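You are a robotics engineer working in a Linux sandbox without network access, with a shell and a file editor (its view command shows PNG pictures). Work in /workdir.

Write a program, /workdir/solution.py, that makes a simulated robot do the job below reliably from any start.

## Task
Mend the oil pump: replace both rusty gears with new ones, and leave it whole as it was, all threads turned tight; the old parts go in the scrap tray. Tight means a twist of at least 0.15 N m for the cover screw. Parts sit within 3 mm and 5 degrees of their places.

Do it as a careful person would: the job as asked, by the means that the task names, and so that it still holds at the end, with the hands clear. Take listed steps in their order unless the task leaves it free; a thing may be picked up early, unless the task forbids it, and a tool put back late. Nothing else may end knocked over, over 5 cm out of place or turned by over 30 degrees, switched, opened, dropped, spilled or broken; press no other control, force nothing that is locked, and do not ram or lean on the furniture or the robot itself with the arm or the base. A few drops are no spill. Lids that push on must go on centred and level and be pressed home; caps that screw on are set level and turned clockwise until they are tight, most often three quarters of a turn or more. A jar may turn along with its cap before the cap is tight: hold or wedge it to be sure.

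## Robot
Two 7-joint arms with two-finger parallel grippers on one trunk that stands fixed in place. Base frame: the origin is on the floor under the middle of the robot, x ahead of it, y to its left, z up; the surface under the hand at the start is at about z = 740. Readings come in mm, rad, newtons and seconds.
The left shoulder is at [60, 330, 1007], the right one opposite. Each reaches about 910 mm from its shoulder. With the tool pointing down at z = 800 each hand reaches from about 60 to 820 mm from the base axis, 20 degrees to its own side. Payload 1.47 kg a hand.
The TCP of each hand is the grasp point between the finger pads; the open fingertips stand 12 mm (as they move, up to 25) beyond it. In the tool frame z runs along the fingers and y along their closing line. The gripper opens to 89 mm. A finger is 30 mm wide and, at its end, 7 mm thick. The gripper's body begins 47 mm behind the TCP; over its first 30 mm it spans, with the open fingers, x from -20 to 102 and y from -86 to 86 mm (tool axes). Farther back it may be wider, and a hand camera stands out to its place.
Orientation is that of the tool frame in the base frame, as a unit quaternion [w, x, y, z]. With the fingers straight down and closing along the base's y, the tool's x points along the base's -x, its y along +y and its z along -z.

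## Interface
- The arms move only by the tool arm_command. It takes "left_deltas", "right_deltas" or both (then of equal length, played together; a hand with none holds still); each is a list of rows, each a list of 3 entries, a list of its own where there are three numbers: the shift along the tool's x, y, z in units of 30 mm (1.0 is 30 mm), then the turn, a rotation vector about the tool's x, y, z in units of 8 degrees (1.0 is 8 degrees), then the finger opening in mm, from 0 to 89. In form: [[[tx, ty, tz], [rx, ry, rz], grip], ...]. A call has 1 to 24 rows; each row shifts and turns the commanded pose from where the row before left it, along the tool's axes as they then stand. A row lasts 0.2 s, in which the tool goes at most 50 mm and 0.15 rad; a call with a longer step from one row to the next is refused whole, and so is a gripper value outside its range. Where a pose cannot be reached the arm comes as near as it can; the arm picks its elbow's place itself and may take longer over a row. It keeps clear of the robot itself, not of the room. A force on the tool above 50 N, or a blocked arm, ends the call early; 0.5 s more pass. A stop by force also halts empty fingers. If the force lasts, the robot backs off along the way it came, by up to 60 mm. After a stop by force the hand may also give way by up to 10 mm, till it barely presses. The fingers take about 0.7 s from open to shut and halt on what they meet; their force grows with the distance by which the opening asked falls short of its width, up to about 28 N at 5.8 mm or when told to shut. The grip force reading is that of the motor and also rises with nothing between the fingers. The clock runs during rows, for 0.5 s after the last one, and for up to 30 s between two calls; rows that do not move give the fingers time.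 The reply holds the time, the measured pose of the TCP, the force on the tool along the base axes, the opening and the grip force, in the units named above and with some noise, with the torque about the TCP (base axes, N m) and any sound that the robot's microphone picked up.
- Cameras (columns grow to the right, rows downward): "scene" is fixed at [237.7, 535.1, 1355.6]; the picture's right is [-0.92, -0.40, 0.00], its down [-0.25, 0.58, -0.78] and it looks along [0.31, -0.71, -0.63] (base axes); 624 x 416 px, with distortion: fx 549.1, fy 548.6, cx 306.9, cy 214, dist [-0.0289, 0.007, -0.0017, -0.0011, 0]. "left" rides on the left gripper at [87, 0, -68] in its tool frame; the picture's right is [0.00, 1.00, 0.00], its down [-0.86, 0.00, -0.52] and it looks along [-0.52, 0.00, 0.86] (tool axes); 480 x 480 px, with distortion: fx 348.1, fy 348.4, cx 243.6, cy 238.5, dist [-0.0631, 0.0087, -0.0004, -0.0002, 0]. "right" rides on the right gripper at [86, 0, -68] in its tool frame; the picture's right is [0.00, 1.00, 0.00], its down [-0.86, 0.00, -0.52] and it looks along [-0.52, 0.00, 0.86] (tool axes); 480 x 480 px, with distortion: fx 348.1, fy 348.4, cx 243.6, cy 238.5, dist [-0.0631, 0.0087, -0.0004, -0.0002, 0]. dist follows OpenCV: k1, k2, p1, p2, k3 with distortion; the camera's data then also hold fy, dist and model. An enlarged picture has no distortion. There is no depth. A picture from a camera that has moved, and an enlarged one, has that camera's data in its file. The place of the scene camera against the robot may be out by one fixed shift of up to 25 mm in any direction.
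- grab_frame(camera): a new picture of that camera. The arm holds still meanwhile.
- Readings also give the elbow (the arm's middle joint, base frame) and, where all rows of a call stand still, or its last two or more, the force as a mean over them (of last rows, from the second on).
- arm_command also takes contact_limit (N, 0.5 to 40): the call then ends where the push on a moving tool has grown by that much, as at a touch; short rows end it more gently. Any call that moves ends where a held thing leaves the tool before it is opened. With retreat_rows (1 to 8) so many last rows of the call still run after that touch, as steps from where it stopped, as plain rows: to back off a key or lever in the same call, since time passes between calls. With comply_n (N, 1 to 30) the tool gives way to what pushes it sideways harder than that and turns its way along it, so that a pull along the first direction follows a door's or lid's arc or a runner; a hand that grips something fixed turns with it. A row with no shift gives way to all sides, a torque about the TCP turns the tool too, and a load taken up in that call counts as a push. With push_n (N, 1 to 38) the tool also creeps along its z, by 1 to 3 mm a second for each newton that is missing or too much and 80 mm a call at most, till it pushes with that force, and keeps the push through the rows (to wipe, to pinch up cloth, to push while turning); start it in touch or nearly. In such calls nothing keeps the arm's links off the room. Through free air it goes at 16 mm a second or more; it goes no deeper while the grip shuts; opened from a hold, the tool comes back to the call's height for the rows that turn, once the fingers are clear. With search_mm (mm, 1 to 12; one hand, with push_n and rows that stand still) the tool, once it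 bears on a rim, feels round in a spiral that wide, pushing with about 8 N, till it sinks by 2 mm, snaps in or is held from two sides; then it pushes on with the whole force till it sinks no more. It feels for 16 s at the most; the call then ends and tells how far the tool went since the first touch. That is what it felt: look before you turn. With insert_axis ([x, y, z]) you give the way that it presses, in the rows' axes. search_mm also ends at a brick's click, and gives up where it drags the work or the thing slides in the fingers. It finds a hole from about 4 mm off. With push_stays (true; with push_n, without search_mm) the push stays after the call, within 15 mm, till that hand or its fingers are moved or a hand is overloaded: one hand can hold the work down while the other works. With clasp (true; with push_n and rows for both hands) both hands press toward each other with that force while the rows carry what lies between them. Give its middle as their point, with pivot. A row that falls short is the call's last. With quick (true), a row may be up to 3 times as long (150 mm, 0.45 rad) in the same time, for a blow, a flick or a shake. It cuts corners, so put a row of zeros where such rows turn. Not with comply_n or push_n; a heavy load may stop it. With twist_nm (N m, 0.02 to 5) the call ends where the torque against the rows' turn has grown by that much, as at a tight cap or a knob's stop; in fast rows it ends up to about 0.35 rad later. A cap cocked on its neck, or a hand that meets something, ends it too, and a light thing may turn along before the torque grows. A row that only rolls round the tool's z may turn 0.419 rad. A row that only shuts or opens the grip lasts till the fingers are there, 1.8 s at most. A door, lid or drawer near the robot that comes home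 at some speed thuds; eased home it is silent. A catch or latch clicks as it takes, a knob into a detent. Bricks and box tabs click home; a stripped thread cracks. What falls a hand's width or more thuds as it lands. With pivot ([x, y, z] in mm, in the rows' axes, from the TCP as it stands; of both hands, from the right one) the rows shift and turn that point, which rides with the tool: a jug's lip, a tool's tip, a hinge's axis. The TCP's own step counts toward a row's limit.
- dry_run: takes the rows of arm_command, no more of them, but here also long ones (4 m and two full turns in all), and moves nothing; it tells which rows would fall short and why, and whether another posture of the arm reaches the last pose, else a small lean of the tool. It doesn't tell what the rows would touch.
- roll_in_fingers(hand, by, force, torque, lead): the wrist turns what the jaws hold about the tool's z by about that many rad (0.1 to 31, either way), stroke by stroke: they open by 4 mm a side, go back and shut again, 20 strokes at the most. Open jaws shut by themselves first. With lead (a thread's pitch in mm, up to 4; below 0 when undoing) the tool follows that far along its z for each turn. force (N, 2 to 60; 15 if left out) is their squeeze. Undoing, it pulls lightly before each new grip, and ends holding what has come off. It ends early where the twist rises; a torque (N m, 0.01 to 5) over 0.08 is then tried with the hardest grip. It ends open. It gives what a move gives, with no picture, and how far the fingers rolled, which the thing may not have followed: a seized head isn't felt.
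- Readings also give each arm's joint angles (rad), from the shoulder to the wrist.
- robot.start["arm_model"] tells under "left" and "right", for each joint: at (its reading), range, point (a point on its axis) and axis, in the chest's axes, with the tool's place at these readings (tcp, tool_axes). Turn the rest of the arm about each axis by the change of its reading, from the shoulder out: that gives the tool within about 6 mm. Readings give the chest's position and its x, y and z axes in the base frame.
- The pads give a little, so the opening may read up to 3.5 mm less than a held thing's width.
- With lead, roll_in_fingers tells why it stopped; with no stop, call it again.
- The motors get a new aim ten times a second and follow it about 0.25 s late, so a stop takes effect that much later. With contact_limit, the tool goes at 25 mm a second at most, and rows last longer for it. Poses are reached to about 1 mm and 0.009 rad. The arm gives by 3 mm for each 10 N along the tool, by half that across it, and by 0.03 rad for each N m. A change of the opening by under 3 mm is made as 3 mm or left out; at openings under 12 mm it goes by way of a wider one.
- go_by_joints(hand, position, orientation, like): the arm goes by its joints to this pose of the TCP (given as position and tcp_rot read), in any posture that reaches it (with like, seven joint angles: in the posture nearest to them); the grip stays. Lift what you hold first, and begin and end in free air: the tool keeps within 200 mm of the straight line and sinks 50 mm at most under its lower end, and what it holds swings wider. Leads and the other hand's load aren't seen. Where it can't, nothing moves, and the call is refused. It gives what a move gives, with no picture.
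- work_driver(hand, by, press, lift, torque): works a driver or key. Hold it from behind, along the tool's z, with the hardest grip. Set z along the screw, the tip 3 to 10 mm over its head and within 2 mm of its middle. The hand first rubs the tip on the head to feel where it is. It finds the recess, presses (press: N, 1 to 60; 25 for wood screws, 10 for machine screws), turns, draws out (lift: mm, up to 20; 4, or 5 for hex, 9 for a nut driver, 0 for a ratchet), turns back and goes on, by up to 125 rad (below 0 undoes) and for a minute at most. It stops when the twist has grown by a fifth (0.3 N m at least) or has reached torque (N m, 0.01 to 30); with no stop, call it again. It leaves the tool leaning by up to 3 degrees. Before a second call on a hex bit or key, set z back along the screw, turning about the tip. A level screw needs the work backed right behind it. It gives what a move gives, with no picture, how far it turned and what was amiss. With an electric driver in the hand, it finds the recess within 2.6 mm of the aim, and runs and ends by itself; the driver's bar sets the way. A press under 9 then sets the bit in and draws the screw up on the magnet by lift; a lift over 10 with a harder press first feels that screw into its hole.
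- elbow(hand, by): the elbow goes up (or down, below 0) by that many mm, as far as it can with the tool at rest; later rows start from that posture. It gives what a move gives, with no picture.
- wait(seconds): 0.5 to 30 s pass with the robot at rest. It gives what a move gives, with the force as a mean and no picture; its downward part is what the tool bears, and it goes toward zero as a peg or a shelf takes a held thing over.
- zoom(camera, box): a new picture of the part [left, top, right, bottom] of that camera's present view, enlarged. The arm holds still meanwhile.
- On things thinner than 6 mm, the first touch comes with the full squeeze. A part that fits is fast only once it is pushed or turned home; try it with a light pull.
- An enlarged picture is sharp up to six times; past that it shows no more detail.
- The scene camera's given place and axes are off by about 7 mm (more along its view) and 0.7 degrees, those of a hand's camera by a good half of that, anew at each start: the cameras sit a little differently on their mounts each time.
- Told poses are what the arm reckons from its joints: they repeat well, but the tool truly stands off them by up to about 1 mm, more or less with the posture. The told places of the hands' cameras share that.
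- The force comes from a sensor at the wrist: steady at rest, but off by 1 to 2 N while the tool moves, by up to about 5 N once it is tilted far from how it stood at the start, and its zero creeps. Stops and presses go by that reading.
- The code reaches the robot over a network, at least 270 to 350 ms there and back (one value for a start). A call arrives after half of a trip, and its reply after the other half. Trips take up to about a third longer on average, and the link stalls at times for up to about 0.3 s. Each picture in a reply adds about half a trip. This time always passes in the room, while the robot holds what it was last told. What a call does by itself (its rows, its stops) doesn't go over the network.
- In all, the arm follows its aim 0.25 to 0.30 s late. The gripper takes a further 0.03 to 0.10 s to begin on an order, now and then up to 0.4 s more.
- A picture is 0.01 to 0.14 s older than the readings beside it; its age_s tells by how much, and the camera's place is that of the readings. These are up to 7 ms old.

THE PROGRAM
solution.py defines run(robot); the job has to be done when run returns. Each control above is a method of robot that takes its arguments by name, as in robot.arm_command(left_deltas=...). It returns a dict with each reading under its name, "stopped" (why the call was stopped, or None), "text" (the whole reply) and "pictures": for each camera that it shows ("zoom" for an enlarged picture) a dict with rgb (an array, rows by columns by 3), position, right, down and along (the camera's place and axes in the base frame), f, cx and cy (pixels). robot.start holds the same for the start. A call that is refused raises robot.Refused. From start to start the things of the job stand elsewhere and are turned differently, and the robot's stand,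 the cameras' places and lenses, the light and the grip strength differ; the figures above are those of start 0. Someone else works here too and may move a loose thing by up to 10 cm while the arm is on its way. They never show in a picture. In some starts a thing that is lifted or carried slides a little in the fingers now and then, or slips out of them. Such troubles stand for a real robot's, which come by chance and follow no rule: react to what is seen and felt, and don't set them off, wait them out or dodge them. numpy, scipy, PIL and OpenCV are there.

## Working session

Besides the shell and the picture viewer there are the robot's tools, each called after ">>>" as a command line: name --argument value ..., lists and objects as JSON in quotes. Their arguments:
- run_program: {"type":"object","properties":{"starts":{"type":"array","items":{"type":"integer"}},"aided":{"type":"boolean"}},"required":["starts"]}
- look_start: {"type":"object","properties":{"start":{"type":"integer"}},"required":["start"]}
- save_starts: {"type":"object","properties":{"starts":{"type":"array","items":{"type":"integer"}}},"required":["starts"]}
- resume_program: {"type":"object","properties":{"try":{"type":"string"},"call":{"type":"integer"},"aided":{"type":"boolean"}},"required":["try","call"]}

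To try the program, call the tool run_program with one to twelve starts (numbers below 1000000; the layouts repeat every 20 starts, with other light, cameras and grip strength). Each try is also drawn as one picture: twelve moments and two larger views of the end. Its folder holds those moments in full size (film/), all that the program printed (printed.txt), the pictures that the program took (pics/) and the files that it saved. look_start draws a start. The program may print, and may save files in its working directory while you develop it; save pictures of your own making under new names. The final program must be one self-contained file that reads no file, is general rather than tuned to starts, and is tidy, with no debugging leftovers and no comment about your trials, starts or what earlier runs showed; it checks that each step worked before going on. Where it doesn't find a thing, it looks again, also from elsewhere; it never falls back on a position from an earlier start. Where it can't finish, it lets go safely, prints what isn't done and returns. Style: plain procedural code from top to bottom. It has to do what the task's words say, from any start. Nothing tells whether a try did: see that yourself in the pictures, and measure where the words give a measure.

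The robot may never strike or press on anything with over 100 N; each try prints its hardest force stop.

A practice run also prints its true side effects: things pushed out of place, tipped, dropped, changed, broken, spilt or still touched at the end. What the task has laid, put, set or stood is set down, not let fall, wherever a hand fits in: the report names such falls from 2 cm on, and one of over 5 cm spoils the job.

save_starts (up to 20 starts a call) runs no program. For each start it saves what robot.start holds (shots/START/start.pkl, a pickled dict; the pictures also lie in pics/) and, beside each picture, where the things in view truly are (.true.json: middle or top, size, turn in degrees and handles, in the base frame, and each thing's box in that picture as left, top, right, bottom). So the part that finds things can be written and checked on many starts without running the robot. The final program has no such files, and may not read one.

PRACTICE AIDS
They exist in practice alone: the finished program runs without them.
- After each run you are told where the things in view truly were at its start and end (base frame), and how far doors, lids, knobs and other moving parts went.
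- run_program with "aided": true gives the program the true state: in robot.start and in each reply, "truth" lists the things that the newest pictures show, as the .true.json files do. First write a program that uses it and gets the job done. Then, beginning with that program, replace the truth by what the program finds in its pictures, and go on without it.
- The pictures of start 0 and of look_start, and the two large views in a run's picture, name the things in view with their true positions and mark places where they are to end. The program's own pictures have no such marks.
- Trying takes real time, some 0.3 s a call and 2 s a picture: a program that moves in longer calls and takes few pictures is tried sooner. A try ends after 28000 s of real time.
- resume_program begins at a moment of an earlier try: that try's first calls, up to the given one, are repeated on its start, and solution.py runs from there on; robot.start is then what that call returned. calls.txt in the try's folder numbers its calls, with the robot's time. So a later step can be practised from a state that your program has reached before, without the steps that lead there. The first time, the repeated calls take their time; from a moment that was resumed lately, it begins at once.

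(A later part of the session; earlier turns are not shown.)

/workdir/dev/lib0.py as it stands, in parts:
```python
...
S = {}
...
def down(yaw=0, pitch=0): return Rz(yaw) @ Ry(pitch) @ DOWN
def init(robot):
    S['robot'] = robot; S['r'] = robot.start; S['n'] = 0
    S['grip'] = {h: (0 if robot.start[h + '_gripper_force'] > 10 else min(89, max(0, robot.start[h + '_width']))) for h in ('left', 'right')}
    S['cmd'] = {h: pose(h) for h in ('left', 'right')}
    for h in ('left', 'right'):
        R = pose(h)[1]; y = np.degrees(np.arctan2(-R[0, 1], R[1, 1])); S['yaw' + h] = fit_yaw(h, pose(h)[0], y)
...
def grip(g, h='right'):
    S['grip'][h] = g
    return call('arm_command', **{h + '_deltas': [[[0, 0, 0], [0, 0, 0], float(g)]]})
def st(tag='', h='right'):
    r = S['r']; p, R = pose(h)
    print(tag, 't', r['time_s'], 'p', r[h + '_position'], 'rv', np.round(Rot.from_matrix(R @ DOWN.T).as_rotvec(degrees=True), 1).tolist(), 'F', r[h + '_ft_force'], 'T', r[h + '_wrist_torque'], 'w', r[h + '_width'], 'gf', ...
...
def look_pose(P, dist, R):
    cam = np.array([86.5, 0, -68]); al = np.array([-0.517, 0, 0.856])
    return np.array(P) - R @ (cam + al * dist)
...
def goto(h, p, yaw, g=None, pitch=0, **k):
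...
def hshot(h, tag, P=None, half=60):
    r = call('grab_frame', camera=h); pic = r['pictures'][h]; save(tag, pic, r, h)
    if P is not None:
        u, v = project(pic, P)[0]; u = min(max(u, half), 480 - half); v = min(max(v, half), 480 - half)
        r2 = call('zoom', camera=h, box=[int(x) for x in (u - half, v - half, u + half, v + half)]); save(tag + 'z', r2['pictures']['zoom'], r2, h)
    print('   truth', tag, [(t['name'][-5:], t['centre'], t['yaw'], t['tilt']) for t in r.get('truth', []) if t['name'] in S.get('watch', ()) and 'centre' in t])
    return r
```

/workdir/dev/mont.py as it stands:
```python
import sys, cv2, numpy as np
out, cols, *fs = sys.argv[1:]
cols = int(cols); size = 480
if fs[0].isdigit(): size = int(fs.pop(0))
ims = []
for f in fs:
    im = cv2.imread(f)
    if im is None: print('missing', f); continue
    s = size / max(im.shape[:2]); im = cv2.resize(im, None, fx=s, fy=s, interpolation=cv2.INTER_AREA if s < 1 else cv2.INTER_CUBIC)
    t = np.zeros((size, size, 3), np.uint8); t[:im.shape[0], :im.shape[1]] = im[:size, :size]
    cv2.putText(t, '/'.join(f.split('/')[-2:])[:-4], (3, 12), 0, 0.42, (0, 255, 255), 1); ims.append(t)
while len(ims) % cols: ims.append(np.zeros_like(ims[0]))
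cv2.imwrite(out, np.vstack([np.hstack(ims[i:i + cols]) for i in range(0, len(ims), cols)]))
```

View /workdir/v/a.png

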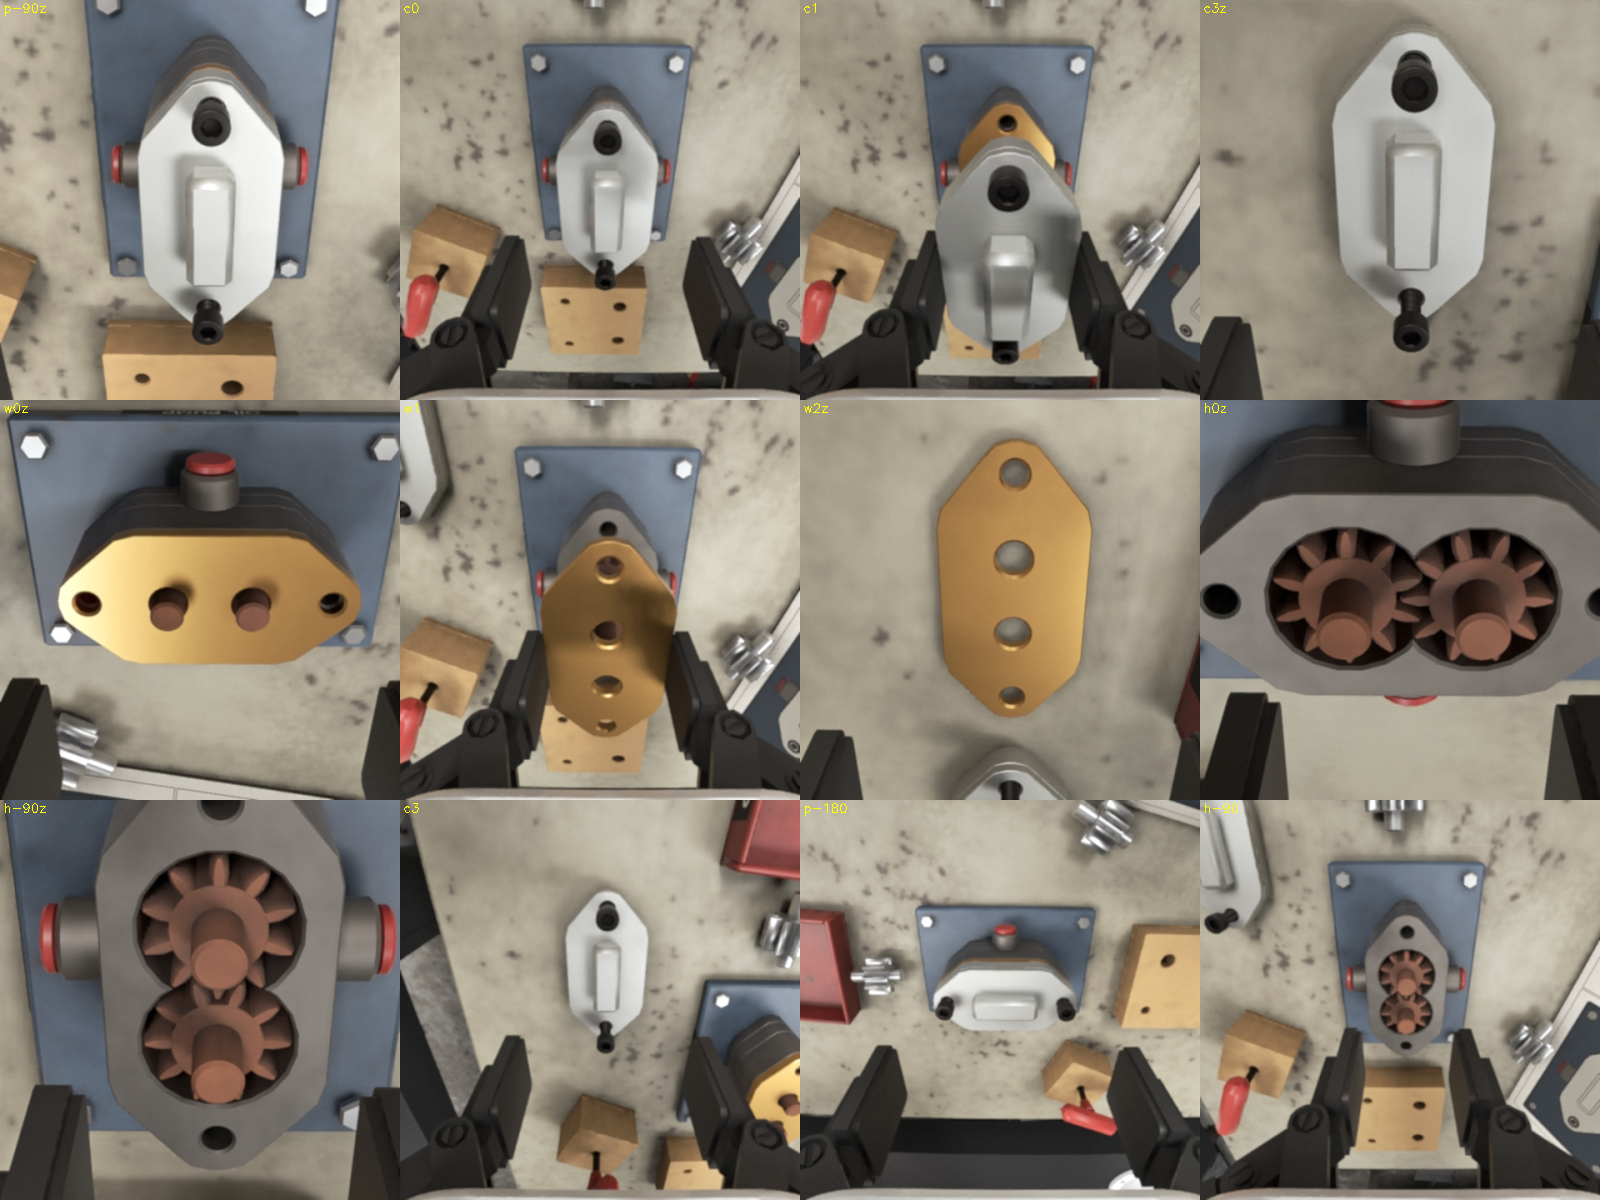

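```bash
cd /workdir
cat > dev/e12.py <<'EOF'
def run(robot):
    init(robot); t0 = time.time(); h = 'right'
    S['watch'] = ('rusty gear',)
    goto(h, [500, -55, 850], -90, g=24); goto(h, [500, -55, 822.5], -90, contact_limit=4); grip(0, h); st('gear', h)
    goto(h, [500, -55, 865], -90, contact_limit=10); st('up', h); hshot(h, 'g1', [500, -55, 838], 60)
    for dx, dy, a in ((0, 0, 0), (1, 0, 0), (2, 0, 0), (0, 1.5, 0), (0, 0, 7), (0, 0, 12), (0, 0, 18)):
        goto(h, [500 + dx, -55 + dy, 848], -90 + a)
        goto(h, [500 + dx, -55 + dy, 820], -90 + a, contact_limit=4); st('try %s %s %s' % (dx, dy, a), h)
        goto(h, [500 + dx, -55 + dy, 848], -90 + a)
    hshot(h, 'g2')
    goto(h, [500, -55, 870], -90); goto(h, look_pose([500, -70, 796], 190, down(0)) + [0, 0, 0], 0); hshot(h, 'g3', [500, -70, 790], 80)
    goto(h, [500, -55, 870], -90); goto(h, [500, -55, 848], -90); goto(h, [500, -55, 820], -90, contact_limit=4); st('in', h); grip(22, h)
    S['watch'] = ('cover screw', 'pump cover', 'wear plate', 'rusty gear')
    goto(h, [500, -55, 880], -90, g=22); goto(h, [371, 150, 880], -90, g=66); goto(h, [371, 150, 780], -90); goto(h, [371, 150, 763.4], -90, contact_limit=4); grip(0, h); st('plate', h)
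    goto(h, [371, 150, 860], -90); goto(h, [500, -70, 860], -90)
    for dx, dy, a in ((2, 0, 0), (0, 1.2, 0), (0, 0, 3), (0, 0, 0)):
        goto(h, [500 + dx, -70 + dy, 840], -90 + a)
        goto(h, [500 + dx, -70 + dy, 816], -90 + a, contact_limit=4); st('ptry %s %s %s' % (dx, dy, a), h)
        if dx or dy or a: goto(h, [500 + dx, -70 + dy, 840], -90 + a)
    grip(66, h); goto(h, [500, -70, 880], -90); hshot(h, 'w3')
    goto(h, [370, 20, 880], -90); goto(h, [370, 20, 790], -90); goto(h, [370, 20, 764.5], -90, contact_limit=4); grip(0, h); st('cover', h)
    goto(h, [370, 20, 875], -90); goto(h, [500, -70, 875], -90)
    for dx, dy, a in ((2, 0, 0), (0, 1.2, 0), (0, 0, 0)):
        goto(h, [500 + dx, -70 + dy, 846], -90 + a)
        goto(h, [500 + dx, -70 + dy, 822], -90 + a, contact_limit=5); st('ctry %s %s %s' % (dx, dy, a), h); hshot(h, 'c4_%d' % dx)
        if dx or dy or a: goto(h, [500 + dx, -70 + dy, 846], -90 + a)
    grip(66, h); goto(h, [500, -70, 900], -90); hshot(h, 'c5')
    print('real', time.time() - t0)
EOF
cat dev/lib0.py dev/e12.py > solution.py
```

```text
(no output)
```

>>> resume_program --try "012_start0" --call 104 --aided true

```text
start 0: the program ran to its end; ended at 343 s after 77 calls; force stops 0; side effects: none; picture: runs/013_start0/film.png
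truly, at the start (base frame, mm): new gear middle [491.0, 53.0, 757.0], turned 1.0 degrees; new gear middle [620.0, -143.0, 757.0], turned -28.0 degrees; wear plate middle [500.0, -70.0, 799.0], turned -90.0 degrees; pump cover middle [500.0, -70.0, 817.0], turned -90.0 degrees; cover screw middle [500.0, -26.0, 806.0], turned -90.0 degrees; cover screw middle [500.0, -114.0, 806.0], turned -90.0 degrees; scrap tray top [500.0, 144.0, 744.0], turned -95.0 degrees; hex key middle [363.0, -157.0, 788.0], turned -116.0 degrees; key block middle [363.0, -156.0, 760.0], turned -116.0 degrees; gear block middle [490.0, -245.0, 755.0], turned -90.0 degrees; scrap tray middle [500.0, 144.0, 755.0], turned -95.0 degrees; copper bearing shell middle [478.0, 340.0, 760.0], turned 180.0 degrees; rod flange nut middle [390.0, 360.0, 746.0], turned -73.0 degrees; silver bearing shell middle [522.0, 340.0, 760.0], turned 180.0 degrees
truly, at the end (base frame, mm): new gear middle [491.0, 53.0, 757.0], turned 1.0 degrees; new gear middle [620.0, -143.0, 757.0], turned -28.0 degrees; wear plate middle [385.0, 206.0, 743.0], turned -86.0 degrees; pump cover middle [501.0, -73.0, 834.0], turned -91.0 degrees; cover screw middle [501.0, -28.0, 837.0], turned 30.0 degrees; cover screw middle [500.0, -113.0, 815.0], turned 30.0 degrees; rusty gear middle [499.0, -53.0, 803.0], turned -94.0 degrees; rusty gear middle [500.0, -85.0, 788.0], turned -84.0 degrees; scrap tray top [500.0, 144.0, 744.0], turned -95.0 degrees; hex key middle [363.0, -157.0, 788.0], turned -116.0 degrees; key block middle [363.0, -157.0, 760.0], turned -116.0 degrees; gear block middle [490.0, -245.0, 755.0], turned -90.0 degrees; leaflet middle [755.0, -57.0, 873.0], turned -102.0 degrees; scrap tray middle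 [500.0, 144.0, 755.0], turned -95.0 degrees; rod flange nut middle [390.0, 360.0, 746.0], turned -73.0 degrees; rod flange nut middle [390.0, 420.0, 746.0], turned -90.0 degrees
1.4] T [-0.03, -0.15, -0.01] w 0.0 gf 15.2 stop stopped in row 1 (right hand): the force on the tool changed by as much as was asked; the 
ptry 0 0 3 t 312.6 p [500.1, -68.9, 842.5] rv [0.1, 0.1, -86.9] F [-0.8, 0.7, 1.3] T [0.0, -0.14, -0.01] w 0.0 gf 15.1 stop stopped in row 1 (right hand): the force on the tool changed by as much as was asked; the 
ptry 0 0 0 t 316.1 p [501.3, -69.7, 842.0] rv [0.3, 0.3, -90.2] F [-0.9, 0.0, 1.2] T [-0.03, -0.17, -0.01] w 0.0 gf 15.1 stop stopped in row 1 (right hand): the force on the tool changed by as much as was asked; the 
   truth w3 [('cover', [370.0, 20.0, 755.0], -90.0, 0), ('screw', [370.0, -25.0, 760.0], 30.0, 0), (' gear', [499.0, -53.0, 803.0], -95.0, 25), (' gear', [500.0, -85.0, 787.0], -85.0, 0)]
cover t 326.0 p [370.0, 19.7, 764.4] rv [-0.0, -0.3, -90.1] F [-1.2, -0.1, 0.3] T [0.0, -0.2, 0.0] w 54.0 gf 28.1 stop 
ctry 2 0 0 t 331.6 p [503.1, -70.3, 848.7] rv [0.4, 0.3, -90.0] F [-1.2, 0.3, -2.5] T [-0.04, -0.19, -0.01] w 54.0 gf 27.7 stop stopped in row 1 (right hand): the force on the tool changed by as much as was asked; the 
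   truth c4_2 [('cover', [503.0, -71.0, 840.0], -90.0, 7), ('screw', [503.0, -26.0, 834.0], 30.0, 7), ('screw', [502.0, -115.0, 823.0], 30.0, 7), (' gear', [499.0, -53.0, 803.0], -95.0, 26), (' gear', [500.0, -85.0, 788.0], -85.0, 0)]
ctry 0 1.2 0 t 335.6 p [500.4, -68.4, 848.3] rv [-0.3, 0.3, -89.8] F [-1.0, 0.6, -1.6] T [-0.01, -0.1, 0.01] w 54.0 gf 27.7 stop stopped in row 1 (right hand): the force on the tool changed by as much as was asked; the 
   truth c4_0 [('cover', [501.0, -70.0, 840.0], -90.0, 7), ('screw', [500.0, -25.0, 834.0], 30.0, 7), ('screw', [500.0, -113.0, 823.0], 30.0, 7), (' gear', [499.0, -53.0, 803.0], -95.0, 26), (' gear', [500.0, -85.0, 788.0], -84.0, 0)]
ctry 0 0 0 t 339.4 p [499.4, -69.5, 848.2] rv [0.3, 0.0, -89.8] F [-1.0, 0.3, -1.3] T [-0.06, -0.12, 0.0] w 54.0 gf 28.1 stop stopped in row 1 (right hand): the force on the tool changed by as much as was asked; the 
   truth c4_0 [('cover', [500.0, -71.0, 839.0], -90.0, 8), ('screw', [499.0, -26.0, 834.0], 30.0, 8), ('screw', [499.0, -114.0, 822.0], 31.0, 8), (' gear', [499.0, -53.0, 803.0], -94.0, 26), (' gear', [500.0, -85.0, 788.0], -84.0, 0)]
   truth c5 [('cover', [501.0, -73.0, 834.0], -91.0, 20), ('screw', [501.0, -28.0, 837.0], 30.0, 20), ('screw', [500.0, -113.0, 815.0], 30.0, 31), (' gear', [499.0, -53.0, 803.0], -94.0, 26), (' gear', [500.0, -85.0, 788.0], -84.0, 0)]
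real 231.53481149673462
```

```bash
cd /workdir/runs/013_start0; cut -c1-230 printed.txt | sed 's/stop stopped.*/STOP/; s/ w [0-9.]* gf.*stop//'; tail -1 calls.txt; python3 ../../dev/mont.py ../../v/a.png 4 400 g1.png g1z.png g3z.png c5.png
```

```text
gear t 246.6 p [499.9, -55.5, 823.0] rv [0.1, -0.1, -89.7] F [-0.8, 0.5, 0.8] T [-0.04, -0.16, 0.0] 
up t 249.2 p [499.9, -55.1, 865.3] rv [0.1, -0.1, -89.7] F [-0.8, 0.4, -1.3] T [-0.06, -0.14, -0.01] 
   truth g1 [(' gear', [500.0, -55.0, 830.0], -90.0, 0), (' gear', [500.0, -85.0, 788.0], -72.0, 0)]
try 0 0 0 t 253.4 p [500.3, -55.1, 822.6] rv [0.0, -0.1, -89.7] F [-1.0, 0.1, 0.4] T [-0.02, -0.14, 0.0] w 12.2 gf 28.1 STOP
try 1 0 0 t 257.4 p [500.5, -54.8, 831.9] rv [0.1, -0.1, -89.7] F [-1.0, 0.3, -1.0] T [-0.03, -0.15, 0.0] w 12.2 gf 27.7 STOP
try 2 0 0 t 260.9 p [501.8, -55.5, 844.5] rv [-0.0, -0.1, -90.2] F [-1.3, 0.2, 0.0] T [-0.03, -0.14, -0.01] w 12.2 gf 27.5 STOP
try 0 1.5 0 t 264.5 p [499.7, -53.3, 844.6] rv [0.1, -0.1, -90.2] F [-1.3, 0.4, 0.5] T [0.04, -0.11, 0.01] w 12.2 gf 28.1 STOP
try 0 0 7 t 268.9 p [500.5, -54.9, 822.5] rv [-0.1, 0.0, -82.8] F [-0.8, 0.4, 0.5] T [-0.01, -0.15, 0.0] w 12.2 gf 27.8 STOP
try 0 0 12 t 273.5 p [500.2, -54.7, 822.5] rv [-0.1, 0.0, -77.8] F [-1.0, 0.0, 0.4] T [-0.01, -0.13, -0.01] w 12.2 gf 28.2 STOP
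try 0 0 18 t 278.0 p [500.4, -54.9, 822.2] rv [-0.1, 0.0, -72.0] F [-1.2, 0.1, 0.4] T [-0.06, -0.13, 0.0] w 12.2 gf 28.2 STOP
   truth g2 [(' gear', [500.0, -55.0, 813.0], -73.0, 0), (' gear', [500.0, -85.0, 788.0], -86.0, 0)]
   truth g3 [(' gear', [488.0, -71.0, 856.0], -1.0, 0), (' gear', [500.0, -85.0, 788.0], -86.0, 0)]
in t 290.7 p [500.2, -55.2, 843.3] rv [-0.0, 0.5, -90.1] F [-1.0, 0.3, -1.2] T [-0.03, -0.16, 0.0] w 12.2 gf 28.3 STOP
plate t 299.8 p [369.2, 154.5, 770.2] rv [0.9, 0.6, -89.7] F [-3.5, 1.5, 9.8] T [0.09, -0.12, 0.03] 
ptry 2 0 0 t 305.7 p [503.0, -70.2, 842.1] rv [0.5, -0.0, -90.0] F [-0.8, 0.8, 1.2] T [-0.03, -0.17, -0.01] w 0.0 gf 15.4 STOP
ptry 0 1.2 0 t 309.2 p [501.3, -69.8, 842.5] rv [0.3, -0.0, -90.2] F [-0.3, -0.3, 1.4] T [-0.03, -0.15, -0.01] w 0.0 gf 15.2 STOP
ptry 0 0 3 t 312.6 p [500.1, -68.9, 842.5] rv [0.1, 0.1, -86.9] F [-0.8, 0.7, 1.3] T [0.0, -0.14, -0.01] w 0.0 gf 15.1 STOP
ptry 0 0 0 t 316.1 p [501.3, -69.7, 842.0] rv [0.3, 0.3, -90.2] F [-0.9, 0.0, 1.2] T [-0.03, -0.17, -0.01] w 0.0 gf 15.1 STOP
   truth w3 [('cover', [370.0, 20.0, 755.0], -90.0, 0), ('screw', [370.0, -25.0, 760.0], 30.0, 0), (' gear', [499.0, -53.0, 803.0], -95.0, 25), (' gear', [500.0, -85.0, 787.0], -85.0, 0)]
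cover t 326.0 p [370.0, 19.7, 764.4] rv [-0.0, -0.3, -90.1] F [-1.2, -0.1, 0.3] T [0.0, -0.2, 0.0] 
ctry 2 0 0 t 331.6 p [503.1, -70.3, 848.7] rv [0.4, 0.3, -90.0] F [-1.2, 0.3, -2.5] T [-0.04, -0.19, -0.01] w 54.0 gf 27.7 STOP
   truth c4_2 [('cover', [503.0, -71.0, 840.0], -90.0, 7), ('screw', [503.0, -26.0, 834.0], 30.0, 7), ('screw', [502.0, -115.0, 823.0], 30.0, 7), (' gear', [499.0, -53.0, 803.0], -95.0, 26), (' gear', [500.0, -85.0, 788.0], -85.0,
ctry 0 1.2 0 t 335.6 p [500.4, -68.4, 848.3] rv [-0.3, 0.3, -89.8] F [-1.0, 0.6, -1.6] T [-0.01, -0.1, 0.01] w 54.0 gf 27.7 STOP
   truth c4_0 [('cover', [501.0, -70.0, 840.0], -90.0, 7), ('screw', [500.0, -25.0, 834.0], 30.0, 7), ('screw', [500.0, -113.0, 823.0], 30.0, 7), (' gear', [499.0, -53.0, 803.0], -95.0, 26), (' gear', [500.0, -85.0, 788.0], -84.0,
ctry 0 0 0 t 339.4 p [499.4, -69.5, 848.2] rv [0.3, 0.0, -89.8] F [-1.0, 0.3, -1.3] T [-0.06, -0.12, 0.0] w 54.0 gf 28.1 STOP
   truth c4_0 [('cover', [500.0, -71.0, 839.0], -90.0, 8), ('screw', [499.0, -26.0, 834.0], 30.0, 8), ('screw', [499.0, -114.0, 822.0], 31.0, 8), (' gear', [499.0, -53.0, 803.0], -94.0, 26), (' gear', [500.0, -85.0, 788.0], -84.0,
   truth c5 [('cover', [501.0, -73.0, 834.0], -91.0, 20), ('screw', [501.0, -28.0, 837.0], 30.0, 20), ('screw', [500.0, -113.0, 815.0], 30.0, 31), (' gear', [499.0, -53.0, 803.0], -94.0, 26), (' gear', [500.0, -85.0, 788.0], -84.0
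real 231.53481149673462
181 342.8 s grab_frame
```

View /workdir/v/a.png

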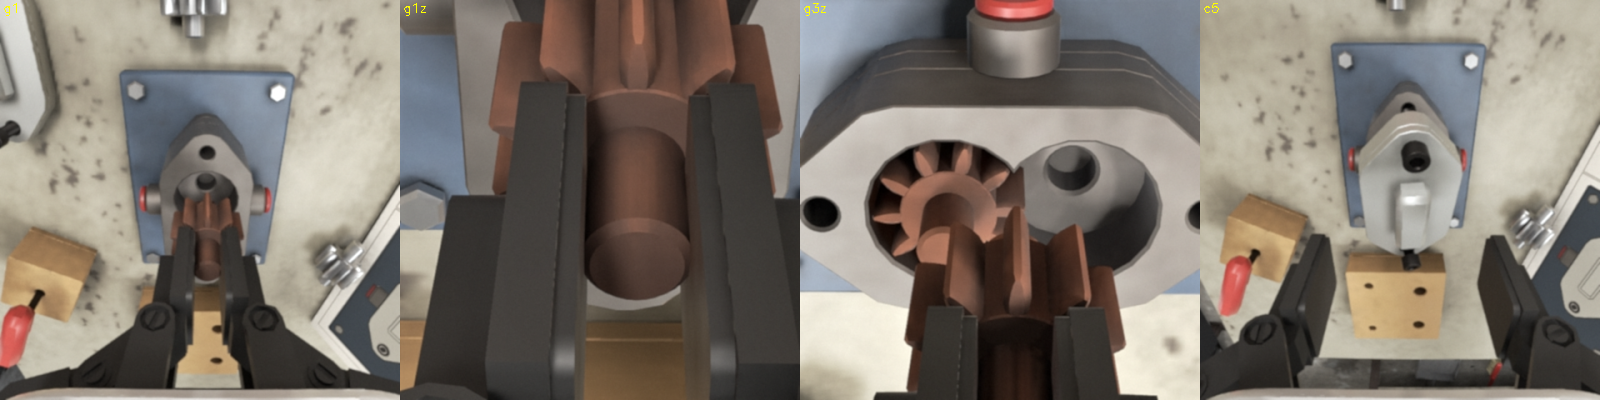

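```bash
cd /workdir
cd runs; python3 ../dev/mont.py ../v/a.png 4 400 010_start{2,5,6,11}/sr.png 010_start{2,5,6,11}/sl.png 010_start{13,15,18,4}/sr.png;  python3 ../dev/mont.py ../v/b.png 6 260 010_start{2,5,6,11,13,15,18,4}/gz?.png
```

```text
(no output)
```

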